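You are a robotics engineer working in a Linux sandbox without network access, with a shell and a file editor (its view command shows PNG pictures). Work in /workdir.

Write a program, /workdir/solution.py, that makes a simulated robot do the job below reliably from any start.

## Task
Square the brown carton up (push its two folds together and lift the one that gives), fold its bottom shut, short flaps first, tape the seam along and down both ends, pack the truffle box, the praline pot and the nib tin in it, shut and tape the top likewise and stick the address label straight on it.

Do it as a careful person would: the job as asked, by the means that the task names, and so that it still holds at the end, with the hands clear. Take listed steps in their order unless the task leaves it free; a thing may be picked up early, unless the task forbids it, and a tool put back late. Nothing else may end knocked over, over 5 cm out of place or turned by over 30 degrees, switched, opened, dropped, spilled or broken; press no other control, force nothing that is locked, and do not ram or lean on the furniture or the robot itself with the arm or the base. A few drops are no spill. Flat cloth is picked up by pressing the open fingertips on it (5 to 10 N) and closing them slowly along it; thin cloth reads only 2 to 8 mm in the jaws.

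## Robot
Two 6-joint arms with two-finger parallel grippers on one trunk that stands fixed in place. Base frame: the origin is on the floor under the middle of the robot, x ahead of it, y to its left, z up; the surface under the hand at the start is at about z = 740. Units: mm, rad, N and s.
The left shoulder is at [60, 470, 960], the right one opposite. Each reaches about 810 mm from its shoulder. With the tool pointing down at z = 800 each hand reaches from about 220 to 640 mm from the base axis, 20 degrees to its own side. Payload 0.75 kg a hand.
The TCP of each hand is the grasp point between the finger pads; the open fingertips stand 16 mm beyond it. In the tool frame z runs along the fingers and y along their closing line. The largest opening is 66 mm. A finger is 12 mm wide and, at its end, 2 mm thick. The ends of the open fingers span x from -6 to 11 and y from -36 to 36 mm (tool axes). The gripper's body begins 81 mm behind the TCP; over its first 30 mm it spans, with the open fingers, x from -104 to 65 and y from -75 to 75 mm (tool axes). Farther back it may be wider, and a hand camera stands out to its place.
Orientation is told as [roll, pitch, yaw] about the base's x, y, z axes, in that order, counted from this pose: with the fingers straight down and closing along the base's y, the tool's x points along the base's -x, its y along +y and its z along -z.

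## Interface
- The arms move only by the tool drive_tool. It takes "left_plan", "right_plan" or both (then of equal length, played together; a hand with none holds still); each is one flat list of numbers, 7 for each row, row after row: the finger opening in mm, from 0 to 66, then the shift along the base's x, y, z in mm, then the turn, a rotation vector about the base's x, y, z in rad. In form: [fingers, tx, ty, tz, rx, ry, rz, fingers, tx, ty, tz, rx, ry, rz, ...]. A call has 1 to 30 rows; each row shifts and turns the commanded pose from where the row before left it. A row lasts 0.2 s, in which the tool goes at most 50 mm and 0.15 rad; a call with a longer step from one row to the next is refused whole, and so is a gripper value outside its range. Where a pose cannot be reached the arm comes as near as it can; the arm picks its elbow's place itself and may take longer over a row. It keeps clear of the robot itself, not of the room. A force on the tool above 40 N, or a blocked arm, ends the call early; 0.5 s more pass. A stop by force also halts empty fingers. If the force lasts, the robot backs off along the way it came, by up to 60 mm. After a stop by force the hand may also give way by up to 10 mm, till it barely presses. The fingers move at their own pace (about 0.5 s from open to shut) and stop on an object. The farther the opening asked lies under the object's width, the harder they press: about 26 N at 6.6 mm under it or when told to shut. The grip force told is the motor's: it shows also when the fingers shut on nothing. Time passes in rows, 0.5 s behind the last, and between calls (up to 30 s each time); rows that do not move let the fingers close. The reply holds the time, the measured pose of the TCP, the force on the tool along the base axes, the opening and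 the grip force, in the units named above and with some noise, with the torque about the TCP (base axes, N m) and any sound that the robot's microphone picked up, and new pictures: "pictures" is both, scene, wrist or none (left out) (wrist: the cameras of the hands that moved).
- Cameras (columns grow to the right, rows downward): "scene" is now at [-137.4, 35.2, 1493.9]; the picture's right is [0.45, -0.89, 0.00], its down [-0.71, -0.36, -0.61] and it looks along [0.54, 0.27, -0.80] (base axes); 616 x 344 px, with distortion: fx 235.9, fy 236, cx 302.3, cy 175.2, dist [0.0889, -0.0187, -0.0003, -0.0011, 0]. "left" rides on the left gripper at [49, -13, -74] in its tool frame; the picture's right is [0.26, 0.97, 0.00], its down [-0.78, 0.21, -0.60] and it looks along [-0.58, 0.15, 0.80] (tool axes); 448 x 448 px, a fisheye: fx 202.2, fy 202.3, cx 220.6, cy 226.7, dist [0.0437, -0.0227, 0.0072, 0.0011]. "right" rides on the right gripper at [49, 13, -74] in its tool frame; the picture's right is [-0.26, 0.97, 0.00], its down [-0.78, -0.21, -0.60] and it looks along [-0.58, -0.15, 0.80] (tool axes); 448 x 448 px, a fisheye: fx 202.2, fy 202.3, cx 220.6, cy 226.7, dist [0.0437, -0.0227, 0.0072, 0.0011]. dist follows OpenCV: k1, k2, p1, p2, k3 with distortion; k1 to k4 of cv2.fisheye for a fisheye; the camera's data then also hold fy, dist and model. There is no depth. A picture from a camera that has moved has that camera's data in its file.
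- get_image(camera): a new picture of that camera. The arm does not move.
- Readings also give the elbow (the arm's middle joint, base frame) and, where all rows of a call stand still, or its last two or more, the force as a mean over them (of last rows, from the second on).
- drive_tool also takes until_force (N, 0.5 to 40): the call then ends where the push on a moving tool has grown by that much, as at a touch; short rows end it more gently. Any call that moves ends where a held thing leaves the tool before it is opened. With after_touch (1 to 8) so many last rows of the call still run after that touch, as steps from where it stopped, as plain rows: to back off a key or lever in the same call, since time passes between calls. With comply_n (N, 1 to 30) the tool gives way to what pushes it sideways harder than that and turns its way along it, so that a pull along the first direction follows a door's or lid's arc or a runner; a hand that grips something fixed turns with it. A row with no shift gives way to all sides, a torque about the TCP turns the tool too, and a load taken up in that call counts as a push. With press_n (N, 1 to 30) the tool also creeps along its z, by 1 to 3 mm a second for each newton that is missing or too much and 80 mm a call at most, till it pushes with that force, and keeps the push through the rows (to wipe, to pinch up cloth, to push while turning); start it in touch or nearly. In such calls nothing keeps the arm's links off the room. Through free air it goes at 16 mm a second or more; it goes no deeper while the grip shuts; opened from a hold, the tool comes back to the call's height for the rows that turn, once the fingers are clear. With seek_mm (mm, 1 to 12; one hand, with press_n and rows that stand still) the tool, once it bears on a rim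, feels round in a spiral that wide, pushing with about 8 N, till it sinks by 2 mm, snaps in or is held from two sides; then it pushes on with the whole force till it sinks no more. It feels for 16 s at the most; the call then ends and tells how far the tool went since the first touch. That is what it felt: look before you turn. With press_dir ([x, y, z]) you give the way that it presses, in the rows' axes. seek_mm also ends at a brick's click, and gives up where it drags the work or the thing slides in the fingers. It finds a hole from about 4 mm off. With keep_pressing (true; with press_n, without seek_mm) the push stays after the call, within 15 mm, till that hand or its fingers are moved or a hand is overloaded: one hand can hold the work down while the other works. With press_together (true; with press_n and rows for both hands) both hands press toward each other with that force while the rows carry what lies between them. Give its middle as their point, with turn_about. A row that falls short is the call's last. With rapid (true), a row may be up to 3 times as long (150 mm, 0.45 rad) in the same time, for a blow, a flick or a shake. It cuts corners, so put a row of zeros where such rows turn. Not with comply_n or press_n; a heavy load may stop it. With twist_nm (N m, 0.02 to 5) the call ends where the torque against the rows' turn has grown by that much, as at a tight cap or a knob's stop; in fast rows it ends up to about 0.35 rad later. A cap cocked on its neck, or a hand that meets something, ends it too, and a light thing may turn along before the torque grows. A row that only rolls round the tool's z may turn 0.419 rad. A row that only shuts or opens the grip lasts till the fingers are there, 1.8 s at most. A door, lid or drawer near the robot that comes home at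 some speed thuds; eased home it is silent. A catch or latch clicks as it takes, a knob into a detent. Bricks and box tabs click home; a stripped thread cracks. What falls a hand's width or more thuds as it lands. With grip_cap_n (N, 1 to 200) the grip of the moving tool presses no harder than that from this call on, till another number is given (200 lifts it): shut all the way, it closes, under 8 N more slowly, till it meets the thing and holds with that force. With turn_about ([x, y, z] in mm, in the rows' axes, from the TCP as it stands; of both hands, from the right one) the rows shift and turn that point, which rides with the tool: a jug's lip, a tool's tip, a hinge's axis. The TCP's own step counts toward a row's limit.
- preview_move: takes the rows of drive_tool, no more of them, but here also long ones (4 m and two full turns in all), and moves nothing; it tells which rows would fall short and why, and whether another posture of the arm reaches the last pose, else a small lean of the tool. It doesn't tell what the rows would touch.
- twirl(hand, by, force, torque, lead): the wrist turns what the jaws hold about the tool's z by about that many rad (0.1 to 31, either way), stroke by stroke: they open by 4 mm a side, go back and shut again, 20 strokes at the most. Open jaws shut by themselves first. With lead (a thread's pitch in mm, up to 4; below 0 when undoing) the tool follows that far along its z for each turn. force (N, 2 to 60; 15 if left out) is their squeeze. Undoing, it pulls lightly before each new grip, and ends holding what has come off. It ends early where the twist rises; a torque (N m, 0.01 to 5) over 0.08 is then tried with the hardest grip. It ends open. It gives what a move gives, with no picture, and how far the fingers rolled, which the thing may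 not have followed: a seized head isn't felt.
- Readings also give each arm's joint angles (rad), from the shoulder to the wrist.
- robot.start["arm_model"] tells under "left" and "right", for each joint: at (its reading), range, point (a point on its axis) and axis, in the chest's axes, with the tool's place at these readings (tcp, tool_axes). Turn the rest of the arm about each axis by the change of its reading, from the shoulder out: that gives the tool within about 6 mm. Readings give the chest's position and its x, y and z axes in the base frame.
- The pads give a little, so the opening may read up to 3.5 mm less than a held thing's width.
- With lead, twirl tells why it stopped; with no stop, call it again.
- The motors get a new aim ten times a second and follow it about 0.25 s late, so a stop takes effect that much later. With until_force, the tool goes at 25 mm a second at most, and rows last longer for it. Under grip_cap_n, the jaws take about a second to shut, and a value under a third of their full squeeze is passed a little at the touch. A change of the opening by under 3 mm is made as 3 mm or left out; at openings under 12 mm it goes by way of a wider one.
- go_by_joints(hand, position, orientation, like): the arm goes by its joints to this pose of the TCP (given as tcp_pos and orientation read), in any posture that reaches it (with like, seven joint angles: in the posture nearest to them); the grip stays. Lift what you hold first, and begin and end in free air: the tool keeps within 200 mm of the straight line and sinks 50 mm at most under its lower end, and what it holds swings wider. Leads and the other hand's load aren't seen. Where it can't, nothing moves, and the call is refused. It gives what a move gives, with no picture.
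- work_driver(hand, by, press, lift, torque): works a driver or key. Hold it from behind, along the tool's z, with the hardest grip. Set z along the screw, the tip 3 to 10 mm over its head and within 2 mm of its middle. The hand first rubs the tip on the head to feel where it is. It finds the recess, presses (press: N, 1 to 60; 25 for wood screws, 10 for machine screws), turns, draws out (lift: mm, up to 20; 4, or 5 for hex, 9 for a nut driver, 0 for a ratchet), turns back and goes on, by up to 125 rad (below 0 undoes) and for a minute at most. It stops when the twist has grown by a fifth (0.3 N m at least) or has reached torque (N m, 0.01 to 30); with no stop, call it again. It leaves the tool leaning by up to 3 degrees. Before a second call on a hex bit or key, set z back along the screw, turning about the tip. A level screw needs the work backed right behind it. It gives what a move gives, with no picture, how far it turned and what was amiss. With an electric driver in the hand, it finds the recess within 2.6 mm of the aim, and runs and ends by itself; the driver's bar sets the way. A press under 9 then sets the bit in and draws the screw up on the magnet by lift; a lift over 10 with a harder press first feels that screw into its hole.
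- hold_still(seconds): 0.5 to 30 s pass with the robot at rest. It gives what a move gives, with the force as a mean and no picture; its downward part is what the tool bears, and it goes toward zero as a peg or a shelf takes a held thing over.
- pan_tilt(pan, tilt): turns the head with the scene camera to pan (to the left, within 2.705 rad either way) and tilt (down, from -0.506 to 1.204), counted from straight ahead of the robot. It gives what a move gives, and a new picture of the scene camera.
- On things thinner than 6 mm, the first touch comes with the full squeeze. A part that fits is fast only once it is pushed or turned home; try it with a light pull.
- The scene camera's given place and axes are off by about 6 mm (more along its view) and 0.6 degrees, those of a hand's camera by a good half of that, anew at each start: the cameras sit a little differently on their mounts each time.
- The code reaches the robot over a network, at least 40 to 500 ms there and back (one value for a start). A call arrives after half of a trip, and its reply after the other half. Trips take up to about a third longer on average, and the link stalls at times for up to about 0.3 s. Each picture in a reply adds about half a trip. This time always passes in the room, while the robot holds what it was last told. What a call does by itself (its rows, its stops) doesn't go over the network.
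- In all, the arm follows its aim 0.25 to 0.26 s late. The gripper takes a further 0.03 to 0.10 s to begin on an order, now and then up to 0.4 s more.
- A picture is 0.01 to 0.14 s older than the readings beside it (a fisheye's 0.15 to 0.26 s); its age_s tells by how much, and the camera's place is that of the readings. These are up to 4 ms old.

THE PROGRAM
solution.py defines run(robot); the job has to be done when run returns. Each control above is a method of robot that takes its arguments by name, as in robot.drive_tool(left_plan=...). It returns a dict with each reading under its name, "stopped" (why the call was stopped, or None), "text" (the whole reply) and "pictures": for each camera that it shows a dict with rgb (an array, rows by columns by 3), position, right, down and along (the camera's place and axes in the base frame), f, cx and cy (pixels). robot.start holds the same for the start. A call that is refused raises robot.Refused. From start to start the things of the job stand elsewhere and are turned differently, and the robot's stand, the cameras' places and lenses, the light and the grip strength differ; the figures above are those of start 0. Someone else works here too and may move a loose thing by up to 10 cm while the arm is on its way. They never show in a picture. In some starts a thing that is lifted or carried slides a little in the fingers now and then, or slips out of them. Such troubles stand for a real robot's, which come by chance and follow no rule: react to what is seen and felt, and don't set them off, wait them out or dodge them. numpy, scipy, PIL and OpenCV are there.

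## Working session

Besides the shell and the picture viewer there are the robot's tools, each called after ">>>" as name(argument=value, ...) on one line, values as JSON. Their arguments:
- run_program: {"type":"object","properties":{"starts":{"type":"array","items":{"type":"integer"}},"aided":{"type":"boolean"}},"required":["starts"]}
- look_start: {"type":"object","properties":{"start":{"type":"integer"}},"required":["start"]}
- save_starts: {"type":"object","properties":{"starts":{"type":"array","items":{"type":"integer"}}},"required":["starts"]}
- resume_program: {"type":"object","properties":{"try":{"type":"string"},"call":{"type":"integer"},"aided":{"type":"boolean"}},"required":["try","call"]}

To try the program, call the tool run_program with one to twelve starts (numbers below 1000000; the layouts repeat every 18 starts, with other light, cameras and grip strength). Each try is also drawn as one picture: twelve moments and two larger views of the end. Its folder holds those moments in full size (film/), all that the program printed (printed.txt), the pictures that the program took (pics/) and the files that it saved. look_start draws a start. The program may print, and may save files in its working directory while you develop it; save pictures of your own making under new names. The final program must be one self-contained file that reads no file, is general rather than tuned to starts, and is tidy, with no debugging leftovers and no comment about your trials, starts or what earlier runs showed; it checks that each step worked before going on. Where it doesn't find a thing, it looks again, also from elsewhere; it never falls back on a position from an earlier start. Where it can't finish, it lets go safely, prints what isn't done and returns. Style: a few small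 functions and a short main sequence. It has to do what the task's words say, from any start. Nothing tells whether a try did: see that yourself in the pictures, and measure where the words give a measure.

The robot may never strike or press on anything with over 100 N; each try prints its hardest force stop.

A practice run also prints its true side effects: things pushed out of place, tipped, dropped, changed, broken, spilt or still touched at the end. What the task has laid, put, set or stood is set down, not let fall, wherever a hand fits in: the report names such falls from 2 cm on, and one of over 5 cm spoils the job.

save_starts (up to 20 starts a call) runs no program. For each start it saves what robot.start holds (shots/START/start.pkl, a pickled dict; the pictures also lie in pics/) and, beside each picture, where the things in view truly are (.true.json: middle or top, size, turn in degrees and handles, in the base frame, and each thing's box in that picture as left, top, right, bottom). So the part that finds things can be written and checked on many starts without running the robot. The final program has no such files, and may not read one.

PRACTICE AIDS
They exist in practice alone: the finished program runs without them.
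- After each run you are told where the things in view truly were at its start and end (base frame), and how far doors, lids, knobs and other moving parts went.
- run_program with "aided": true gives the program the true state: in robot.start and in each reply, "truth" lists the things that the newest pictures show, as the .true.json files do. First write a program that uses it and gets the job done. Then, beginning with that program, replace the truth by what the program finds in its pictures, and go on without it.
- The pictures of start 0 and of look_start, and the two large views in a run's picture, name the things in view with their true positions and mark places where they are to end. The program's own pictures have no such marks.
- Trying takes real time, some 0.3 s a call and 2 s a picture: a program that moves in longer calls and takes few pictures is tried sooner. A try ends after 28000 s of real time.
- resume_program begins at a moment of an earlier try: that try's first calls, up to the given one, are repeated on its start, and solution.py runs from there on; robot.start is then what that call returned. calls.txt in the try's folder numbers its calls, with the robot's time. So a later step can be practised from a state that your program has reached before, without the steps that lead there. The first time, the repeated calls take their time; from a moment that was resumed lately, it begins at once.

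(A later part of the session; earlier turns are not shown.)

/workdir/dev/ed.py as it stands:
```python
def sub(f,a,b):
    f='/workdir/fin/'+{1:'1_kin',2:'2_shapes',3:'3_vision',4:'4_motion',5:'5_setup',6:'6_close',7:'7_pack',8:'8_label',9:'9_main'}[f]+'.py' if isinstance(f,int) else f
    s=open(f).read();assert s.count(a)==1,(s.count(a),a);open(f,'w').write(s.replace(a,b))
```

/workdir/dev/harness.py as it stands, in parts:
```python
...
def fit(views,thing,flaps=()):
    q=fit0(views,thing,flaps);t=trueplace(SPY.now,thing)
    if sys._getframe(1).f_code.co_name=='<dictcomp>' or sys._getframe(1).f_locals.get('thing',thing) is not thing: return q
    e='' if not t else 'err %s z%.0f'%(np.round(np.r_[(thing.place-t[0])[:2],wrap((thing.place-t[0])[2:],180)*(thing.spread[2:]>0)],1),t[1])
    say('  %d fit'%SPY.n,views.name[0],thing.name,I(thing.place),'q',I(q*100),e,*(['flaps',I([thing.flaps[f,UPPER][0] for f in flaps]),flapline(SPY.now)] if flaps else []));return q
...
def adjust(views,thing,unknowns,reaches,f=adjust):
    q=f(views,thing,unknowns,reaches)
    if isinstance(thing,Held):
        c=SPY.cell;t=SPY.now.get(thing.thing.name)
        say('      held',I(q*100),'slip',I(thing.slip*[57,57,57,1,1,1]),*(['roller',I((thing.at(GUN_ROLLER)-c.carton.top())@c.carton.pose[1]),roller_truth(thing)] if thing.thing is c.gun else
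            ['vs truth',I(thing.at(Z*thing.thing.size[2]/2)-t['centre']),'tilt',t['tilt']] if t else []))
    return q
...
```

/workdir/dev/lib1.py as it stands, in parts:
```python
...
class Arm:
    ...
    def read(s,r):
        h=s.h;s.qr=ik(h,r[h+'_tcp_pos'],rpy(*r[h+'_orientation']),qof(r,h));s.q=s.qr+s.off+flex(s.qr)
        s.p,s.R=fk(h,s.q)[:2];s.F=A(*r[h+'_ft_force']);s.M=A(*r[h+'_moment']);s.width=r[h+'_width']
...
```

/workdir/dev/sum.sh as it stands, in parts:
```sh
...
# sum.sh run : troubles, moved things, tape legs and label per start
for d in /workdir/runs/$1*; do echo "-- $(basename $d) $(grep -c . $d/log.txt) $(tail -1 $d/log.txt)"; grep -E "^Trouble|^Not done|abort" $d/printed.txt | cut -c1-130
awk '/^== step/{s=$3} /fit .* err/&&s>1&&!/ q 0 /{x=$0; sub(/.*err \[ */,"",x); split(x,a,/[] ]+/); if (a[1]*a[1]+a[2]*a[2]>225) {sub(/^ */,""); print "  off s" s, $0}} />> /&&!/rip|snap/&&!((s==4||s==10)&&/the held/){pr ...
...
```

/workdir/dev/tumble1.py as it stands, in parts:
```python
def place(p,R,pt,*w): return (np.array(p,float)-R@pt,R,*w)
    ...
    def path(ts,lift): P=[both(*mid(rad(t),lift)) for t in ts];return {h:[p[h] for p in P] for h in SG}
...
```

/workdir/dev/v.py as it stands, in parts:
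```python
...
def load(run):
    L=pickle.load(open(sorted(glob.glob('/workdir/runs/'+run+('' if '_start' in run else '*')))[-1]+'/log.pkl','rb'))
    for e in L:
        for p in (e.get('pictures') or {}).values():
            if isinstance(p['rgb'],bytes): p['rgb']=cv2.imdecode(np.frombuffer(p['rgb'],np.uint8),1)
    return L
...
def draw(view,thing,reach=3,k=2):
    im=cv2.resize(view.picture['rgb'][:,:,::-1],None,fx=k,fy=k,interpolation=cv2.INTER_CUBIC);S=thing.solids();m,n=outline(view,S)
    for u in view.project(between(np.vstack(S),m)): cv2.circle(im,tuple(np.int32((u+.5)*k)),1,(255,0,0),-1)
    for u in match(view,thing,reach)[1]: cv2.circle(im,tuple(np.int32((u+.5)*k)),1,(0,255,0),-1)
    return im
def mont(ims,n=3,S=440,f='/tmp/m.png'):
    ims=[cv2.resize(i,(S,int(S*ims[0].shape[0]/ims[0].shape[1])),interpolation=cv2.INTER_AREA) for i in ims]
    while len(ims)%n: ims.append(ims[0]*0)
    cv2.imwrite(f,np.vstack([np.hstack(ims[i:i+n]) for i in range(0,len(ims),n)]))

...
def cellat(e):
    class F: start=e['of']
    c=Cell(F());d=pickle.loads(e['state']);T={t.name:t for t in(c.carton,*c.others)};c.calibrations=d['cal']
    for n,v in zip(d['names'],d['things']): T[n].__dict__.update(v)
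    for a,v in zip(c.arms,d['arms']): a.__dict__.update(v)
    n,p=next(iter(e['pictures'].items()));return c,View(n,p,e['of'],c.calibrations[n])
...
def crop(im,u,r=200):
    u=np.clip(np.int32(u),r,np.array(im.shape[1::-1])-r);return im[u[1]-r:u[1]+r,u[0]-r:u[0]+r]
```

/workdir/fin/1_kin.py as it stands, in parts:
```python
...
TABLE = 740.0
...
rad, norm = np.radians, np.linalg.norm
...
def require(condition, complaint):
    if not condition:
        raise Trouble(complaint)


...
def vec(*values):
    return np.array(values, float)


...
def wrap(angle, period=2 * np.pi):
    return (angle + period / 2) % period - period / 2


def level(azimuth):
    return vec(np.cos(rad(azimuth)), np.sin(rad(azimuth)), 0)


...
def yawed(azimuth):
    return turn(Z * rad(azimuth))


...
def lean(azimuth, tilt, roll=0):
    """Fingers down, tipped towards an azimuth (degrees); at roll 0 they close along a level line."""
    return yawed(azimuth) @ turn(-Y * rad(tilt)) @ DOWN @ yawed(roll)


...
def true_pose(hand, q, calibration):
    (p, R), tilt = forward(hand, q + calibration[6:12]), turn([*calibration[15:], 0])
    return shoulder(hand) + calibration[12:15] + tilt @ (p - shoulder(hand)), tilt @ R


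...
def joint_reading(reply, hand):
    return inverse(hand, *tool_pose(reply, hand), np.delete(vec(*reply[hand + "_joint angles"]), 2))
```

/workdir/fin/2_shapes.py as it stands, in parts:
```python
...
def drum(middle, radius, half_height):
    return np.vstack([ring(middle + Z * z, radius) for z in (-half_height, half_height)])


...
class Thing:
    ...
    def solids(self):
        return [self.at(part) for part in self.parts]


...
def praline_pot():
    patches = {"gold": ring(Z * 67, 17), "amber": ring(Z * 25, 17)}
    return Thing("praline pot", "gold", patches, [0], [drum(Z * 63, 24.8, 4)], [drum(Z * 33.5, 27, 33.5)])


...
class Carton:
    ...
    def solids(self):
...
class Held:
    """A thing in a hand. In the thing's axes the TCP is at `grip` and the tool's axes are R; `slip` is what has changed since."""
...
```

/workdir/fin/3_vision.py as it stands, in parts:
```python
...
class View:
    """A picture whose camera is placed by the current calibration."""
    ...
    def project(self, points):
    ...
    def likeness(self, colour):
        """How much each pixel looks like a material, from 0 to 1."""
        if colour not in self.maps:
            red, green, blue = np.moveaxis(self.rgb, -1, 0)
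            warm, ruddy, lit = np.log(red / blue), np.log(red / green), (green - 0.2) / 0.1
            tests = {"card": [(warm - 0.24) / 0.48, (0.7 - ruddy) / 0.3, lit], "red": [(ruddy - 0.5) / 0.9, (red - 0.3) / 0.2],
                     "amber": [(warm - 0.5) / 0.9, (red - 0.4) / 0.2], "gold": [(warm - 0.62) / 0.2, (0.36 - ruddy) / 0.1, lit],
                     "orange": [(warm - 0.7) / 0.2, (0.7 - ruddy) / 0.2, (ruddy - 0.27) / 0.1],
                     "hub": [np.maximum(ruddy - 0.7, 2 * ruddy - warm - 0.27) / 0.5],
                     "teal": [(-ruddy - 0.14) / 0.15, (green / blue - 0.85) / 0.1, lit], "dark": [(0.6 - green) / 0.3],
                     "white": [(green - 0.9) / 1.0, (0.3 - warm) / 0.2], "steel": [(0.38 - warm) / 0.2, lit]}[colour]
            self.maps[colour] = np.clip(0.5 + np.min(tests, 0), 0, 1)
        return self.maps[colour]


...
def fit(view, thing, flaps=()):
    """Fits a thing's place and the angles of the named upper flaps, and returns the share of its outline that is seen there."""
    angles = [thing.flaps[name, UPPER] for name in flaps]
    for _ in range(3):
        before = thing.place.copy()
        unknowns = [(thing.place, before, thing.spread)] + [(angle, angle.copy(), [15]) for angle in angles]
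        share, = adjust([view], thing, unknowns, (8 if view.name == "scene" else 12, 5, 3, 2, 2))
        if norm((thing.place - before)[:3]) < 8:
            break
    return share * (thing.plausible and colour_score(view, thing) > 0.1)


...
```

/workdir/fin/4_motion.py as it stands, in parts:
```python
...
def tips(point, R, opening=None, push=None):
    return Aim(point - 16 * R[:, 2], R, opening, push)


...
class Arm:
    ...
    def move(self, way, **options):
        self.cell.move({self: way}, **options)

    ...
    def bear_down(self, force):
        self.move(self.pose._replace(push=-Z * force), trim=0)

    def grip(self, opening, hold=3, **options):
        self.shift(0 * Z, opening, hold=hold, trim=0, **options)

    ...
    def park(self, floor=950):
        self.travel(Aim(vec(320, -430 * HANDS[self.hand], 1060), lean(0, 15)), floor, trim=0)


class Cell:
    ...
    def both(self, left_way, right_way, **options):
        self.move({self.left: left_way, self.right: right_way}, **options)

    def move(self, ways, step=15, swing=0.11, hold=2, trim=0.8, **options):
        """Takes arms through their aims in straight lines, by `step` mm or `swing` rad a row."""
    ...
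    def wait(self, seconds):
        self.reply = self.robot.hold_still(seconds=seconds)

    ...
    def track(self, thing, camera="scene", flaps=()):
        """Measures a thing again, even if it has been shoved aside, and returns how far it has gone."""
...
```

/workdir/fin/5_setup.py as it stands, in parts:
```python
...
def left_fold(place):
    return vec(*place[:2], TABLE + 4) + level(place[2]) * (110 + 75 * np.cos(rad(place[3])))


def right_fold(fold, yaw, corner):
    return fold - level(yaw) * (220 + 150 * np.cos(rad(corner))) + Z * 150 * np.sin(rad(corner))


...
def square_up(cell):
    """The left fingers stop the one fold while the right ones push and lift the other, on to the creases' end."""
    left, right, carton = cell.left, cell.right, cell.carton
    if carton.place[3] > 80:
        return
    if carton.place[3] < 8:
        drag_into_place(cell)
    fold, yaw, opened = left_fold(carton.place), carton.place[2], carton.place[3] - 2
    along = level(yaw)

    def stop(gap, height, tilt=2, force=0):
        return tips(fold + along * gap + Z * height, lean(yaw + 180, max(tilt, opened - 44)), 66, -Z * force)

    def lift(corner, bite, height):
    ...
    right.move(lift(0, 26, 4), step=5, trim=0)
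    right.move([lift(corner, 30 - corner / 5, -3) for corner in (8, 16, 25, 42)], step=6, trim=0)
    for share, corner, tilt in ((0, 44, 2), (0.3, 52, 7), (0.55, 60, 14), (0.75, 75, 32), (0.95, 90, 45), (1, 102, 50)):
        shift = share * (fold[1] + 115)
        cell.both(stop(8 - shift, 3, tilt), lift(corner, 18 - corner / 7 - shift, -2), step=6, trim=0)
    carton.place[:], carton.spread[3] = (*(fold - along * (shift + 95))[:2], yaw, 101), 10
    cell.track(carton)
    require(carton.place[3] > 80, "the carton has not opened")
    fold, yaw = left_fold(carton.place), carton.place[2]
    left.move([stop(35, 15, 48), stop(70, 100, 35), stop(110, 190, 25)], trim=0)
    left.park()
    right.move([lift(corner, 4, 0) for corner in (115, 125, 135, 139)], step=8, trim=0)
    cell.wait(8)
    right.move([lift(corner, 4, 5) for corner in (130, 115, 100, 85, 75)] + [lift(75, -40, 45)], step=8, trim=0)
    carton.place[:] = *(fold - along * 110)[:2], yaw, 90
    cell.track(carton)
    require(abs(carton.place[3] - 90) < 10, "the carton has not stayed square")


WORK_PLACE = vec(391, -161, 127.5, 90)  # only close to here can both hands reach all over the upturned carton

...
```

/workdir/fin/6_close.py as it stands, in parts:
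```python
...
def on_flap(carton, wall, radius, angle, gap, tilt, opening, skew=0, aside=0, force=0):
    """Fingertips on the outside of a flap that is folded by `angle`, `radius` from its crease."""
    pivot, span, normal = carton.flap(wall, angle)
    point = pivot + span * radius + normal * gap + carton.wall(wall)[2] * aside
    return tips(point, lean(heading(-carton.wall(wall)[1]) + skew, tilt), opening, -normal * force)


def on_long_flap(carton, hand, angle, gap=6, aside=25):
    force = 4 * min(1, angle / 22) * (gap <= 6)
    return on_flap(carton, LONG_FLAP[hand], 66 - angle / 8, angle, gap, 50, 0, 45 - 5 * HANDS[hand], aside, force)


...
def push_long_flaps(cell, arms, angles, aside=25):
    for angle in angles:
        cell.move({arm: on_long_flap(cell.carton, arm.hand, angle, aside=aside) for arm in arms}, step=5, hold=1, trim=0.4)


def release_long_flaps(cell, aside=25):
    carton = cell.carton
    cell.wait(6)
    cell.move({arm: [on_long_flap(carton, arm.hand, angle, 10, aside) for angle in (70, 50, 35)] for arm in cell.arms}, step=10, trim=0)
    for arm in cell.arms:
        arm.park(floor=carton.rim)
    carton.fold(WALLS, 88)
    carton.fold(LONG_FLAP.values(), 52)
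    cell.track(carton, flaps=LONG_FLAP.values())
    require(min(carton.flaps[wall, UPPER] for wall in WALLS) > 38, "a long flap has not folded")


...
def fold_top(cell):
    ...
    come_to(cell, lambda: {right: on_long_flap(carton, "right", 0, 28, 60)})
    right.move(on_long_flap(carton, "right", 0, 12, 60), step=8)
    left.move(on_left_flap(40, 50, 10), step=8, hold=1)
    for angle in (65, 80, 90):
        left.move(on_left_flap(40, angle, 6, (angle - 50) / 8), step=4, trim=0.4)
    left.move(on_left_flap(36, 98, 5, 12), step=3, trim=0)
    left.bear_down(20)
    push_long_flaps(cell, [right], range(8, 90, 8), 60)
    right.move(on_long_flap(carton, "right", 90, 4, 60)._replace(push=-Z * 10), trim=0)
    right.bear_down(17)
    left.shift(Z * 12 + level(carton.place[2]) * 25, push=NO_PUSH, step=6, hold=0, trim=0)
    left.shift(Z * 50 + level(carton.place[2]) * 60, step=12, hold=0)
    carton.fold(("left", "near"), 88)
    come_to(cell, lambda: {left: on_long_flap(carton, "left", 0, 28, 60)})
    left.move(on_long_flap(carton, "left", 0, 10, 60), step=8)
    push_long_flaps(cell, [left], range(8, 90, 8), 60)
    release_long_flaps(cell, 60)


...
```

View /tmp/m.png

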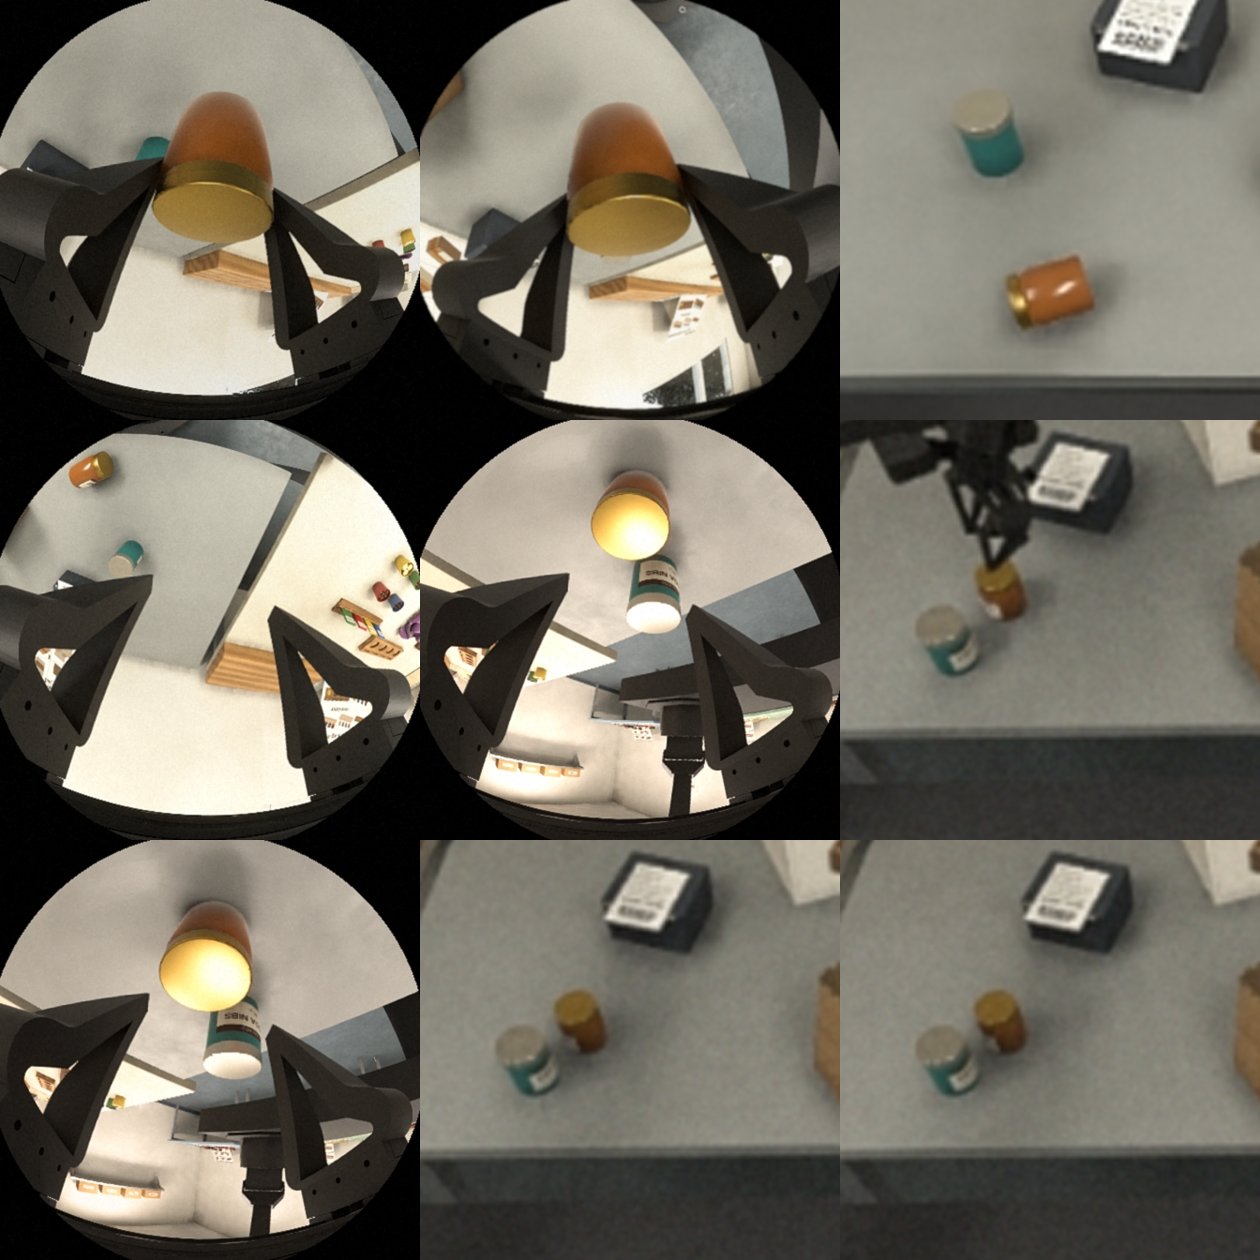

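```bash
cd /workdir; cat > dev/goods.py <<'E'
# offline test of the goods' fits: python3 dev/goods.py  (collects /tmp/goods.pkl once)
exec(open('dev/v.py').read())
def collect():
    D=[]
    for d in sorted(glob.glob('runs/07[6-9]_*')+glob.glob('runs/08[1-9]_*')):
        run=os.path.basename(d);L=load(run);step=0;grasp={}
        for e in L:
            if 'step' in e: step=e['step'];continue
            if step not in(7,8,9): continue
            if e['call']=='drive_tool' and 'pick_up' in e['tag']: last=e
            if e['call']!='get_image': continue
            D.append((run,step,{k:v for k,v in e.items() if k!='text'},{k:v for k,v in last.items() if k not in('pictures','truth','text')} if 'check_hold' in e['tag'] else None))
    pickle.dump(D,open('/tmp/goods.pkl','wb'))
if not os.path.exists('/tmp/goods.pkl'): collect()
D=pickle.load(open('/tmp/goods.pkl','rb'))
NAMES={7:'truffle box',8:'praline pot',9:'nib tin'}
def cases(step,kind):
    for run,s,e,last in D:
        t={t['name']:t for t in e.get('truth') or []}.get(NAMES[step]);cam=next(iter(e['pictures']))
        k='held' if last else 'scene' if cam=='scene' else 'wrist'
        if s==step and t and k==kind and (k=='held' or t['tilt']<2 and t['foot_top_z'][0]<741.5):
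            c,v=cellat(e);g=[g for g in c.goods if g.name==NAMES[step]][0];yield run,e,c,v,g,t,last
E
cat > /tmp/t.py <<'E'
exec(open('dev/goods.py').read())
ims=[]
seen=set()
for run,e,c,v,g,t,last in cases(8,'wrist'):
    if run in seen: continue
    seen.add(run);im=cv2.resize(v.picture['rgb'][:,:,::-1],None,fx=2,fy=2);u=v.project(vec(*t['centre']))*2
    w=np.log(v.rgb[...,0]/v.rgb[...,2]);m=cv2.resize(np.uint8(np.clip(w/1.0,0,1)*255),None,fx=2,fy=2)
    ims+=[crop(im,u,130),crop(np.dstack([m]*3),u,130)]
mont(ims,8,160);print(len(D))
E
python3 /tmp/t.py
```

```text
606
```

View /tmp/m.png

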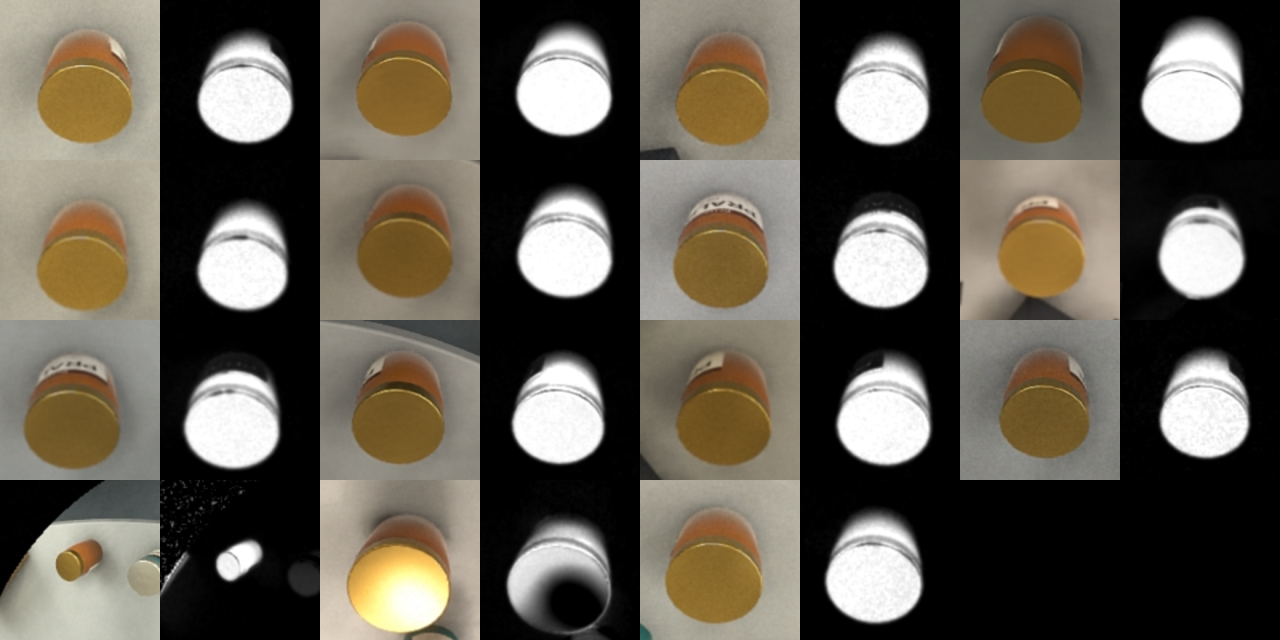

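```bash
cd /workdir; cat > /tmp/t.py <<'E'
exec(open('dev/goods.py').read())
lid=drum(Z*63,24.8,4);M={'lid gold':('gold',[lid]),'whole None':(None,[lid,drum(Z*28.5,27,28.5)]),'whole amber':('amber',[lid,drum(Z*28.5,27,28.5)]),
 'whole None55':(None,[lid,drum(Z*27,27,27)]),'whole w':('w',[lid,drum(Z*27,27,27)]),'whole w25.5':('w',[drum(Z*61.5,25.2,5.5),drum(Z*27,27,27)]),'lid None':(None,[lid])}
l0=View.likeness
def lk(s,c):
    if c=='w' and c not in s.maps:
        r,g,b=np.moveaxis(s.rgb,-1,0);s.maps[c]=np.clip(.5+np.minimum((np.log(r/b)-.38)/.7,(r-.25)/.2),0,1)
    return l0(s,c)
View.likeness=lk
rng=np.random.default_rng(0)
for kind in('wrist','scene'):
    C=list(cases(8,kind));R={}
    for m,(col,parts) in M.items():
        out=[]
        for run,e,c,v,g,t,_ in C:
            if kind=='wrist' and 'pick_up' not in e['tag']: continue
            g.colour,g.parts=col,parts;g.place[:2]=vec(*t['centre'][:2])+level(e['n']*77)[:2]*7
            q=fit(v,g);out.append([*(g.place[:2]-t['centre'][:2]),q,hash(run)%1000])
        out=np.array(out);R[m]=out
    ref=np.median([R[m][:,:2] for m in M],0)
    for m,o in R.items():
        dev=np.vstack([o[o[:,3]==h,:2]-o[o[:,3]==h,:2].mean(0) for h in set(o[:,3])])
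        print(kind,m.ljust(13),len(o),'mean',o[:,:2].mean(0),'rms',o[:,:2].std(0),'max %.1f'%norm(o[:,:2],axis=1).max(),'in-run',dev.std(0),'q',np.percentile(o[:,2],[0,10,50]))
E
python3 /tmp/t.py
```

```text
wrist lid gold      45 mean [-1.43  1.24] rms [3.07 2.46] max 7.1 in-run [0.6  0.68] q [0.3  0.49 0.75]
wrist whole None    45 mean [1.47 3.25] rms [4.98 2.59] max 16.0 in-run [1.48 1.4 ] q [0.41 0.55 0.67]
wrist whole amber   45 mean [1.91 4.15] rms [5.75 4.12] max 16.3 in-run [3.39 2.87] q [0.07 0.34 0.45]
wrist whole None55  45 mean [1.28 3.15] rms [4.8  2.69] max 12.2 in-run [1.21 1.39] q [0.38 0.54 0.61]
wrist whole w       45 mean [1.23 3.88] rms [5.16 3.53] max 14.2 in-run [2.41 1.56] q [0.32 0.39 0.5 ]
wrist whole w25.5   45 mean [1.06 3.75] rms [5.22 3.57] max 14.4 in-run [2.48 1.56] q [0.3  0.38 0.5 ]
wrist lid None      45 mean [-1.31  1.4 ] rms [3.35 2.59] max 8.3 in-run [1.35 1.08] q [0.5  0.6  0.79]
scene lid gold      74 mean [-6.58  0.03] rms [4.31 2.61] max 13.0 in-run [0.74 0.97] q [0.75 0.96 0.96]
scene whole None    74 mean [2.08 2.71] rms [4.95 2.73] max 29.8 in-run [2.13 0.66] q [0.66 0.87 0.93]
scene whole amber   74 mean [2.26 3.12] rms [4.54 3.79] max 15.8 in-run [1.85 1.31] q [0.49 0.56 0.77]
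scene whole None55  74 mean [2.85 2.92] rms [5.41 2.7 ] max 29.0 in-run [3.43 0.6 ] q [0.53 0.83 0.91]
scene whole w       74 mean [3.14 3.24] rms [5.01 2.58] max 29.5 in-run [3.68 0.99] q [0.54 0.63 0.88]
scene whole w25.5   74 mean [3.07 3.25] rms [5.04 2.6 ] max 29.6 in-run [3.74 1.  ] q [0.53 0.63 0.88]
scene lid None      74 mean [-5.71  0.32] rms [5.16 2.63] max 24.0 in-run [2.82 1.29] q [0.71 0.79 0.86]
```

```bash
cd /workdir; cat > /tmp/t.py <<'E'
exec(open('dev/goods.py').read())
def lid(r,z0): return [drum(Z*(67+z0)/2,r,(67-z0)/2)]
M={'old':('gold',lid(24.8,59)),'g 24.8 56':('gold',lid(24.8,56)),'w 24.8 59':('w',lid(24.8,59)),'w 24.8 56':('w',lid(24.8,56)),'w 25 54':('w',lid(25,54)),'w 25.5 56':('w',lid(25.5,56)),'v 25 56':('v',lid(25,56))}
l0=View.likeness
def lk(s,c):
    if c in'wv' and c not in s.maps:
        r,g,b=np.moveaxis(s.rgb,-1,0);w=np.log(r/b);s.maps[c]=np.clip(.5+np.min([(w-(.35 if c=='w' else .45))/.5,((.34 if c=='w' else .37)*w-np.log(r/g))/.15,(g-.2)/.1],0),0,1)
    return l0(s,c)
View.likeness=lk
for kind in('wrist','scene'):
    C=list(cases(8,kind));R={}
    for m,(col,parts) in M.items():
        out=[]
        for run,e,c,v,g,t,_ in C:
            if kind=='wrist' and 'pick_up' not in e['tag']: continue
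            g.colour,g.parts=col,parts;g.place[:2]=vec(*t['centre'][:2])+level(e['n']*77)[:2]*7
            q=fit(v,g);out.append([*(g.place[:2]-t['centre'][:2]),q,hash(run)%1000])
        o=np.array(out)
        dev=np.vstack([o[o[:,3]==h,:2]-o[o[:,3]==h,:2].mean(0) for h in set(o[:,3])])
        print(kind,m.ljust(13),len(o),'mean',o[:,:2].mean(0),'rms',o[:,:2].std(0),'max %.1f'%norm(o[:,:2],axis=1).max(),'in-run',dev.std(0),'q',np.percentile(o[:,2],[0,10,50]))
def heldof(c,v,g,last):
    a=c.arms[v.name=='right'];p,R=true_pose(a.hand,joint_reading(last,a.hand),a.calibration);Y0=yawed(g.place[2])
    h=Held(a,g,(p-vec(*g.place[:2],TABLE))@Y0,Y0.T@R,60);h.grip-=h.R[:,1]*(h.grip@h.R[:,1]);return h
C=list(cases(8,'held'))
for m,(col,parts) in M.items():
    out=[]
    for run,e,c,v,g,t,last in C:
        g.colour,g.parts=col,parts;h=heldof(c,v,g,last);q=adjust([v],h,[(h.slip,np.zeros(6),h.spread)],(8,5,3,3))[0]
        out.append([q,57*h.slip[:3]@h.R[:,1],*h.slip[3:]@h.R])
    o=np.array(out);print('held',m.ljust(12),len(o),'q',np.percentile(o[:,0],[0,10,50]),'mean',o[:,1:].mean(0),'std',o[:,1:].std(0),'max',abs(o[:,1:]).max(0))
E
python3 /tmp/t.py
```

```text
wrist old           45 mean [-1.43  1.24] rms [3.07 2.46] max 7.1 in-run [0.6 0.8] q [0.3  0.49 0.75]
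wrist g 24.8 56     45 mean [-1.56  1.27] rms [3.05 2.48] max 7.3 in-run [0.59 0.83] q [0.32 0.43 0.82]
wrist w 24.8 59     45 mean [-1.89  1.33] rms [2.98 2.39] max 7.7 in-run [0.62 0.76] q [0.32 0.42 0.62]
wrist w 24.8 56     45 mean [-1.17  1.72] rms [3.19 2.42] max 7.9 in-run [0.53 0.84] q [0.36 0.55 0.82]
wrist w 25 54       45 mean [-0.8  1.8] rms [3.21 2.51] max 8.3 in-run [0.53 0.87] q [0.4  0.55 0.82]
wrist w 25.5 56     45 mean [-0.94  1.52] rms [3.35 2.58] max 7.8 in-run [1.43 1.09] q [0.12 0.59 0.96]
wrist v 25 56       45 mean [-1.3   1.45] rms [3.11 2.44] max 7.5 in-run [0.5  0.81] q [0.33 0.51 0.93]
scene old           74 mean [-6.58  0.03] rms [4.31 2.61] max 13.0 in-run [0.74 1.02] q [0.75 0.96 0.96]
scene g 24.8 56     74 mean [-6.36 -0.06] rms [4.25 2.59] max 13.5 in-run [0.9  0.99] q [0.65 0.88 0.96]
scene w 24.8 59     74 mean [-3.79  1.08] rms [3.78 2.21] max 9.2 in-run [0.66 0.45] q [1. 1. 1.]
scene w 24.8 56     74 mean [-2.78  1.37] rms [3.74 2.22] max 8.7 in-run [0.63 0.41] q [0.92 1.   1.  ]
scene w 25 54       74 mean [-2.1   1.56] rms [3.79 2.23] max 8.4 in-run [0.7  0.45] q [0.85 1.   1.  ]
scene w 25.5 56     74 mean [-2.8  1.3] rms [3.76 2.23] max 9.0 in-run [0.71 0.51] q [0.79 1.   1.  ]
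scene v 25 56       74 mean [-4.4   0.86] rms [3.9  2.22] max 10.1 in-run [0.63 0.51] q [0.71 1.   1.  ]
held old          59 q [0.   0.42 0.73] mean [ 0.99 -0.68 -0.26 -0.02] std [1.07 0.9  0.81 1.05] max [3.83 2.98 2.35 3.32]
held g 24.8 56    59 q [0.   0.43 0.73] mean [ 1.16 -0.47 -0.22 -0.15] std [0.93 0.83 0.81 1.02] max [3.35 2.27 2.33 3.32]
held w 24.8 59    59 q [0.   0.43 0.88] mean [-0.27 -0.73 -0.35  1.11] std [0.75 0.95 0.77 1.03] max [2.67 2.67 2.19 3.72]
held w 24.8 56    59 q [0.   0.45 0.92] mean [ 0.21 -0.34 -0.32  0.87] std [0.57 0.73 0.8  1.11] max [1.58 1.78 2.18 3.94]
held w 25 54      59 q [0.   0.38 0.92] mean [ 0.38  0.09 -0.27  0.41] std [0.67 0.8  0.75 1.26] max [2.5  1.86 2.08 3.64]
held w 25.5 56    59 q [0.   0.51 0.92] mean [ 0.27  0.16 -0.19  0.02] std [0.47 0.67 0.72 1.16] max [1.62 1.64 1.76 2.85]
held v 25 56      59 q [0.   0.86 1.  ] mean [ 0.29 -0.27 -0.27  0.5 ] std [0.49 0.65 0.78 1.07] max [1.74 1.83 2.11 3.46]
```

```bash
cd /workdir; cat >> dev/goods.py <<'E'
def heldof(c,v,g,last):
    a=c.arms[v.name=='right'];p,R=true_pose(a.hand,joint_reading(last,a.hand),a.calibration);Y0=yawed(g.place[2])
    h=Held(a,g,(p-vec(*g.place[:2],TABLE))@Y0,Y0.T@R,60);h.grip-=h.R[:,1]*(h.grip@h.R[:,1]);return h
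E
python3 - <<'E'
exec(open('dev/ed.py').read())
sub(2,'[drum(Z * 63, 24.8, 4)]','[drum(Z * 61.3, 25.2, 5.7)]')
sub(3,'"gold": [(warm - 0.62) / 0.2, (0.36 - ruddy) / 0.1, lit]','"gold": [(warm - 0.4) / 0.5, (0.355 * warm - ruddy) / 0.15, lit]')
E
cat > /tmp/t.py <<'E'
exec(open('dev/goods.py').read())
bad=[]
for step in(7,8,9):
  for kind in('wrist','scene','held'):
    out=[];ims=[]
    for run,e,c,v,g,t,last in cases(step,kind):
        if kind=='wrist' and 'pick_up' not in e['tag']: continue
        if kind=='held':
            g=heldof(c,v,g,last);q=adjust([v],g,[(g.slip,np.zeros(6),g.spread)],(8,5,3,3))[0];out.append([q,57*g.slip[:3]@g.R[:,1],*g.slip[3:]@g.R])
        else:
            g.place[:2]=vec(*t['centre'][:2])+level(e['n']*77)[:2]*7;g.place[2]=t['yaw'];q=fit(v,g);out.append([q,*(g.place[:2]-t['centre'][:2]),wrap(g.place[2]-t['yaw'],180)])
        im=draw(v,g,k=2 if kind!='scene' else 5);u=v.project(np.vstack(g.solids()).mean(0))*(2 if kind!='scene' else 5)
        ims.append((q,cv2.putText(crop(im,u,190).copy(),'%s %d %.2f'%(run[2:],e['n'],q),(0,30),0,.8,(0,0,255),2)))
    o=np.array(out);print(step,kind,len(o),'q',np.percentile(o[:,0],[0,10,50]),'mean',o[:,1:].mean(0),'std',o[:,1:].std(0),'max',abs(o[:,1:]).max(0))
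    bad+=[i for q,i in sorted(ims,key=lambda x:x[0])[:3 if kind!='scene' else 0]]
mont(bad,6,215)
E
python3 /tmp/t.py
```

```text
7 wrist 41 q [0.18 0.74 1.  ] mean [-0.83  0.85  0.03] std [3.99 3.16 0.54] max [11.66 12.11  2.58]
7 scene 81 q [0. 1. 1.] mean [-0.78  1.59  0.3 ] std [3.12 2.55 0.59] max [6.24 5.61 1.24]
7 held 62 q [0.89 0.98 1.  ] mean [-0.43  1.04 -0.1  -1.28] std [0.75 1.62 0.78 1.12] max [4.13 5.08 2.2  3.91]
8 wrist 45 q [0.12 0.58 0.96] mean [-1.    1.53  0.  ] std [3.24 2.54 0.  ] max [6.33 5.87 0.  ]
8 scene 74 q [0.8 1.  1. ] mean [-3.41  1.16  0.  ] std [3.81 2.23 0.  ] max [8.89 4.28 0.  ]
8 held 59 q [0.   0.78 0.95] mean [ 0.3  -0.04 -0.24  0.36] std [0.54 0.66 0.76 1.09] max [1.46 1.66 1.99 3.27]
9 wrist 39 q [0.   0.   0.74] mean [-0.96  1.92  0.  ] std [3.29 2.47 0.  ] max [6.51 6.76 0.  ]
9 scene 48 q [0.   0.   0.85] mean [-0.84  0.88  0.  ] std [3.85 2.35 0.  ] max [6.21 5.71 0.  ]
9 held 56 q [0.7  0.86 0.97] mean [-0.1   0.7  -0.19  0.03] std [0.81 1.1  0.73 1.13] max [2.14 4.63 1.85 2.88]
```

View /tmp/m.png

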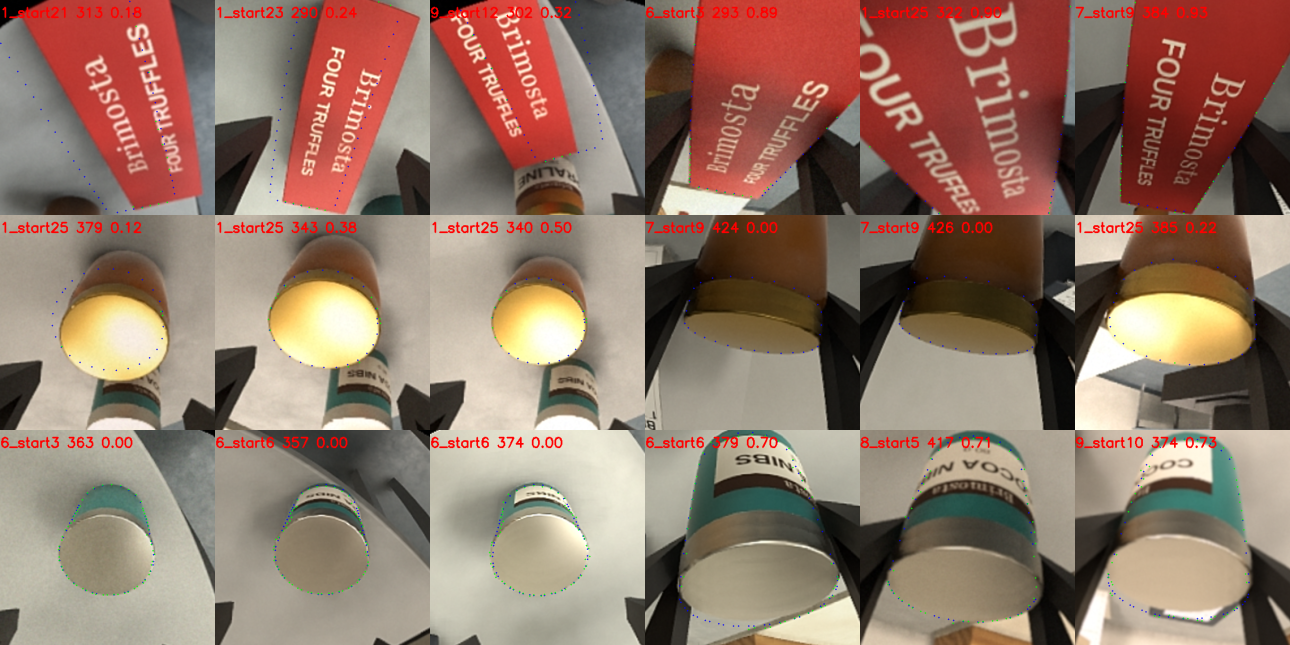

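```bash
cd /workdir; python3 - <<'E'
exec(open('dev/v.py').read())
import re,ast
for d in sorted(glob.glob('runs/07[6-9]_*')+glob.glob('runs/081_*')):
    t=open(d+'/log.txt').read()
    if '== step 3' not in t or '== step 2' not in t: continue
    t=t[t.index('== step 2'):t.index('== step 3')];F=[(vec(*ast.literal_eval(a)),float(e.split()[-1])) for a,e in re.findall(r'fit s carton (\[.*?\]) q \d+ err \[(.*?)\]',t)]
    a=[f for f,e in F if f[3]>94][-1];b=F[-1][0];print(d[5:],a,b,'slide',(b[:2]-(left_fold(a)-level(a[2])*110)[:2]+level(a[2])[:2]*75*np.cos(rad(b[3]))).round(),'true corner %.1f'%(b[3]-F[-1][1]))
E
```

```text
076_start2 [ 416. -208.   91.   97.] [ 416. -187.   91.   91.] slide [-0. 29.] true corner 91.8
076_start3 [ 411. -209.   89.   98.] [ 405. -186.   89.   91.] slide [-6. 32.] true corner 91.6
076_start6 [ 383. -208.   83.   99.] [ 382. -193.   82.   91.] slide [ 0. 25.] true corner 92.3
077_start15 [ 410. -208.   86.   99.] [ 404. -184.   86.   91.] slide [-5. 34.] true corner 91.4
077_start4 [ 396. -207.   86.   98.] [ 400. -196.   86.   92.] slide [ 5. 19.] true corner 92.3
077_start5 [ 397. -209.   86.   98.] [ 390. -202.   87.   90.] slide [-6. 17.] true corner 91.8
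077_start7 [ 392. -210.   90.   98.] [ 385. -190.   89.   91.] slide [-7. 29.] true corner 91.7
077_start9 [ 412. -211.   89.   99.] [ 408. -199.   89.   91.] slide [-4. 22.] true corner 92.0
078_start11 [ 396. -206.   87.   98.] [ 389. -194.   86.   92.] slide [-7. 20.] true corner 92.7
078_start15 [ 416. -208.   85.   99.] [ 412. -183.   85.   91.] slide [-3. 35.] true corner 91.9
078_start5 [ 402. -207.   89.   98.] [ 411. -193.   90.   90.] slide [ 9. 24.] true corner 91.9
078_start8 [ 403. -231.   55.   95.] [ 384. -186.   88.   92.] slide [-17.  48.] true corner 92.5
079_start1 [ 423. -206.   83.   96.] [ 419. -187.   84.   91.] slide [-3. 25.] true corner 92.0
079_start10 [ 394. -213.   88.   99.] [ 388. -194.   88.   91.] slide [-6. 29.] true corner 92.2
079_start12 [ 405. -206.   82.   98.] [ 398. -195.   82.   89.] slide [-5. 23.] true corner 91.5
079_start15 [ 413. -208.   85.   98.] [ 407. -184.   85.   91.] slide [-5. 33.] true corner 91.6
079_start17 [ 414. -207.   85.   98.] [ 421. -178.   85.   91.] slide [ 8. 38.] true corner 91.9
079_start5 [ 408. -206.   91.   97.] [ 424. -175.   91.   86.] slide [16. 45.] true corner 87.5
081_start19 [ 430. -205.   87.  100.] [ 452. -172.   86.   83.] slide [23. 55.] true corner 83.9
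081_start20 [ 424. -204.   91.   98.] [ 428. -197.   91.   92.] slide [ 4. 15.] true corner 92.5
081_start21 [ 425. -205.   92.   97.] [ 444. -181.   91.   92.] slide [19. 31.] true corner 92.6
081_start23 [ 400. -205.   90.   98.] [ 406. -194.   90.   90.] slide [ 6. 21.] true corner 91.7
081_start25 [ 393. -208.   90.   98.] [ 396. -198.   90.   91.] slide [ 3. 19.] true corner 92.3
081_start31 [ 394. -203.   80.   98.] [ 391. -185.   80.   92.] slide [-2. 26.] true corner 92.1
```

```bash
cd /workdir; cat dev/ed.py; cat dev/map.py; python3 - <<'E'
exec(open('dev/ed.py').read())
sub(5,'''    if carton.place[3] > 80:
        return
    if carton.place[3] < 8:''','''    if carton.place[3] > 87:
        return
    if carton.place[3] < 8:''')
sub(5,'''    """The left fingers stop the one fold while the right ones push and lift the other, on to the creases' end."""''',
'''    """The left fingers stop the one fold while the right ones push and lift the other."""''')
s=open('fin/5_setup.py').read()
a=s.index('    fold, yaw = left_fold(carton.place), carton.place[2]\n    left.move([stop(35');b=s.index('WORK_PLACE = ')
s=s[:a]+'''    left.move([stop(gap - shift, height, tilt) for gap, height, tilt in ((35, 15, 48), (70, 100, 35), (70, 190, 40))], trim=0)
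    overbend(cell)


def overbend(cell):
    """Presses the opened carton on to its creases' end, so that it springs back to just square."""
    left, right, carton = cell.left, cell.right, cell.carton
    fold, yaw, opened = left_fold(carton.place), *carton.place[2:]

    def on_roof(corner, gap, force=0):
        return tips(right_fold(fold, yaw, corner) + level(yaw) * 185 + Z * gap, lean(yaw + 200, 50), 66, -Z * force)

    def on_fold(corner, bite=4, height=0):
        return tips(right_fold(fold, yaw, corner) + level(yaw) * bite + Z * height, lean(yaw, 26), 66)

    left.move(on_roof(opened, 35))
    left.move(on_roof(opened, 16), step=6)
    left.move(on_roof(opened, 7, 3), step=3, trim=0)
    corners = (108, 116, 124, 130, 135)
    cell.both([on_roof(corner, 7, 4) for corner in corners], [on_fold(corner, 135 - corner < 20 or 4) for corner in corners], step=6, trim=0)
    cell.wait(8)
    left.move(on_roof(130, 50), step=10, trim=0)
    left.park()
    right.move([on_fold(corner, 4, 5) for corner in (128, 115, 100, 85, 75)] + [on_fold(75, -40, 45)], step=8, trim=0)
    carton.place[:] = *(fold - level(yaw) * 110)[:2], yaw, 90
    cell.track(carton)
    require(87 < carton.place[3] < 98, "the carton has not stayed square")


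'''+s[b:]
s=s.replace("on_fold(corner, 135 - corner < 20 or 4)","on_fold(corner, 0)")
open('fin/5_setup.py','w').write(s)
# top: pin away from the table's edge
sub(6,'''    right.move(on_long_flap(carton, "right", 90, 4, 60)._replace(push=-Z * 10), trim=0)
    right.bear_down(17)''','''    right.move(on_flap(carton, "near", 64, 88, 6, 50, 0, 40, force=4), step=6, trim=0.4)
    right.move(on_flap(carton, "near", 64, 90, 4, 50, 0, 40, force=10), trim=0)
    right.bear_down(17)''')
sub(6,'''on_long_flap(carton, "left", 0, 28, 60)})
    left.move(on_long_flap(carton, "left", 0, 10, 60), step=8)
    push_long_flaps(cell, [left], range(8, 90, 8), 60)
    release_long_flaps(cell, 60)''','''on_long_flap(carton, "left", 0, 28)})
    left.move(on_long_flap(carton, "left", 0, 10), step=8)
    push_long_flaps(cell, [left], range(8, 90, 8))
    release_long_flaps(cell)''')
sub(6,'def release_long_flaps(cell, aside=25):','def release_long_flaps(cell):')
sub(6,'angle, 10, aside) for angle in (70, 50, 35)','angle, 10) for angle in (70, 50, 35)')
# vision
sub(3,'''        share, = adjust([view], thing, unknowns, (8 if view.name == "scene" else 12, 5, 3, 2, 2))''',
'''        reaches = [8] if view.name == "scene" else [24, 12] if thing.colour else [12]
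        share, = adjust([view], thing, unknowns, reaches + [5, 3, 2, 2])''')
sub(3,'''lit = np.log(red / blue), np.log(red / green), (green - 0.2) / 0.1
''','''lit = np.log(red / blue), np.log(red / green), (green - 0.2) / 0.1
            glare = self.picture["rgb"][..., 1] > 245
''')
sub(3,'"gold": [(warm - 0.4) / 0.5, (0.355 * warm - ruddy) / 0.15, lit]','"gold": [(warm - 0.4) / 0.5 + 2 * glare, (0.355 * warm - ruddy) / 0.15 + 2 * glare, lit]')
E
sed -i 's/g.place\[2\]=t\[.yaw.\];/g.place[2]=t["yaw"]*(step==7);/' /tmp/t.py; python3 /tmp/t.py
```

```text
def sub(f,a,b):
    f='/workdir/fin/'+{1:'1_kin',2:'2_shapes',3:'3_vision',4:'4_motion',5:'5_setup',6:'6_close',7:'7_pack',8:'8_label',9:'9_main'}[f]+'.py' if isinstance(f,int) else f
    s=open(f).read();assert s.count(a)==1,(s.count(a),a);open(f,'w').write(s.replace(a,b))
# map.py run step : tightest margin of a step over carton poses (ideal calibration unless CAL=1)
import sys;RUN,STEP=sys.argv[1],int(sys.argv[2]);sys.argv[1:]=[]
exec(open('/workdir/dev/dry2.py').read().split('for k in [int(x)')[0])
for yaw in eval(os.environ.get('YAW','(121,126,131)')):
  for x in eval(os.environ.get('XS','(385,400,415)')):
    o='%d x%d:'%(yaw,x)
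    for y in eval(os.environ.get('YS','(-180,-165,-150,-135)')):
        f=Fake();f.start=dict(START);c=Cell(f);N=[0,0];W={};out=[]
        d=pickle.loads(pickle.load(open(glob.glob('/workdir/runs/'+RUN)[0]+'/state%d.pkl'%STEP,'rb'))[1]);T={t.name:t for t in(c.carton,*c.others)};c.__dict__.update(d['cell'])
        for n,v in zip(d['names'],d['things']): T[n].__dict__.update(v)
        c.goods=[g for g in c.goods if g.name in d['names']];c.carton.place[:3]=x,y,yaw;step=STEPS[STEP][1]
        try: step(c)
        except Exception: o+=' EXC';continue
        v,n,t=min((v,n,t) for n,(v,t) in W.items() if n[1:] in('lim','reach') and 'set_down' not in t and 'pick_up' not in t);o+=' %3.0f %-8s'%(v,n+t[-2:]*(n[1:]=='lim'))
    print(o)
7 wrist 41 q [0.18 0.89 1.  ] mean [-0.88  1.04 -0.02] std [3.51 2.57 0.5 ] max [9.76 5.29 2.55]
7 scene 81 q [0. 1. 1.] mean [-0.78  1.59  0.3 ] std [3.12 2.55 0.59] max [6.24 5.61 1.24]
7 held 62 q [0.89 0.98 1.  ] mean [-0.43  1.04 -0.1  -1.28] std [0.75 1.62 0.78 1.12] max [4.13 5.08 2.2  3.91]
8 wrist 45 q [0.45 0.67 0.96] mean [ -1.17   1.58 -10.13] std [ 3.16  2.48 47.91] max [ 6.35  5.84 84.  ]
8 scene 74 q [0.75 1.   1.  ] mean [-3.4   1.16 -9.92] std [ 3.8   2.22 44.94] max [ 8.96  4.31 84.  ]
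8 held 59 q [0.   0.64 0.92] mean [ 0.33 -0.01 -0.22  0.35] std [0.56 0.67 0.76 1.06] max [1.54 1.66 1.99 3.27]
9 wrist 39 q [0.64 0.72 0.82] mean [-0.92  1.91 12.67] std [ 3.27  2.49 41.2 ] max [ 6.45  6.91 88.  ]
9 scene 48 q [0.   0.77 0.86] mean [-0.85  0.85 11.46] std [ 3.74  2.35 43.93] max [ 6.08  5.67 88.  ]
9 held 56 q [0.7  0.86 0.97] mean [-0.1   0.7  -0.19  0.03] std [0.81 1.1  0.73 1.13] max [2.14 4.63 1.85 2.88]
```

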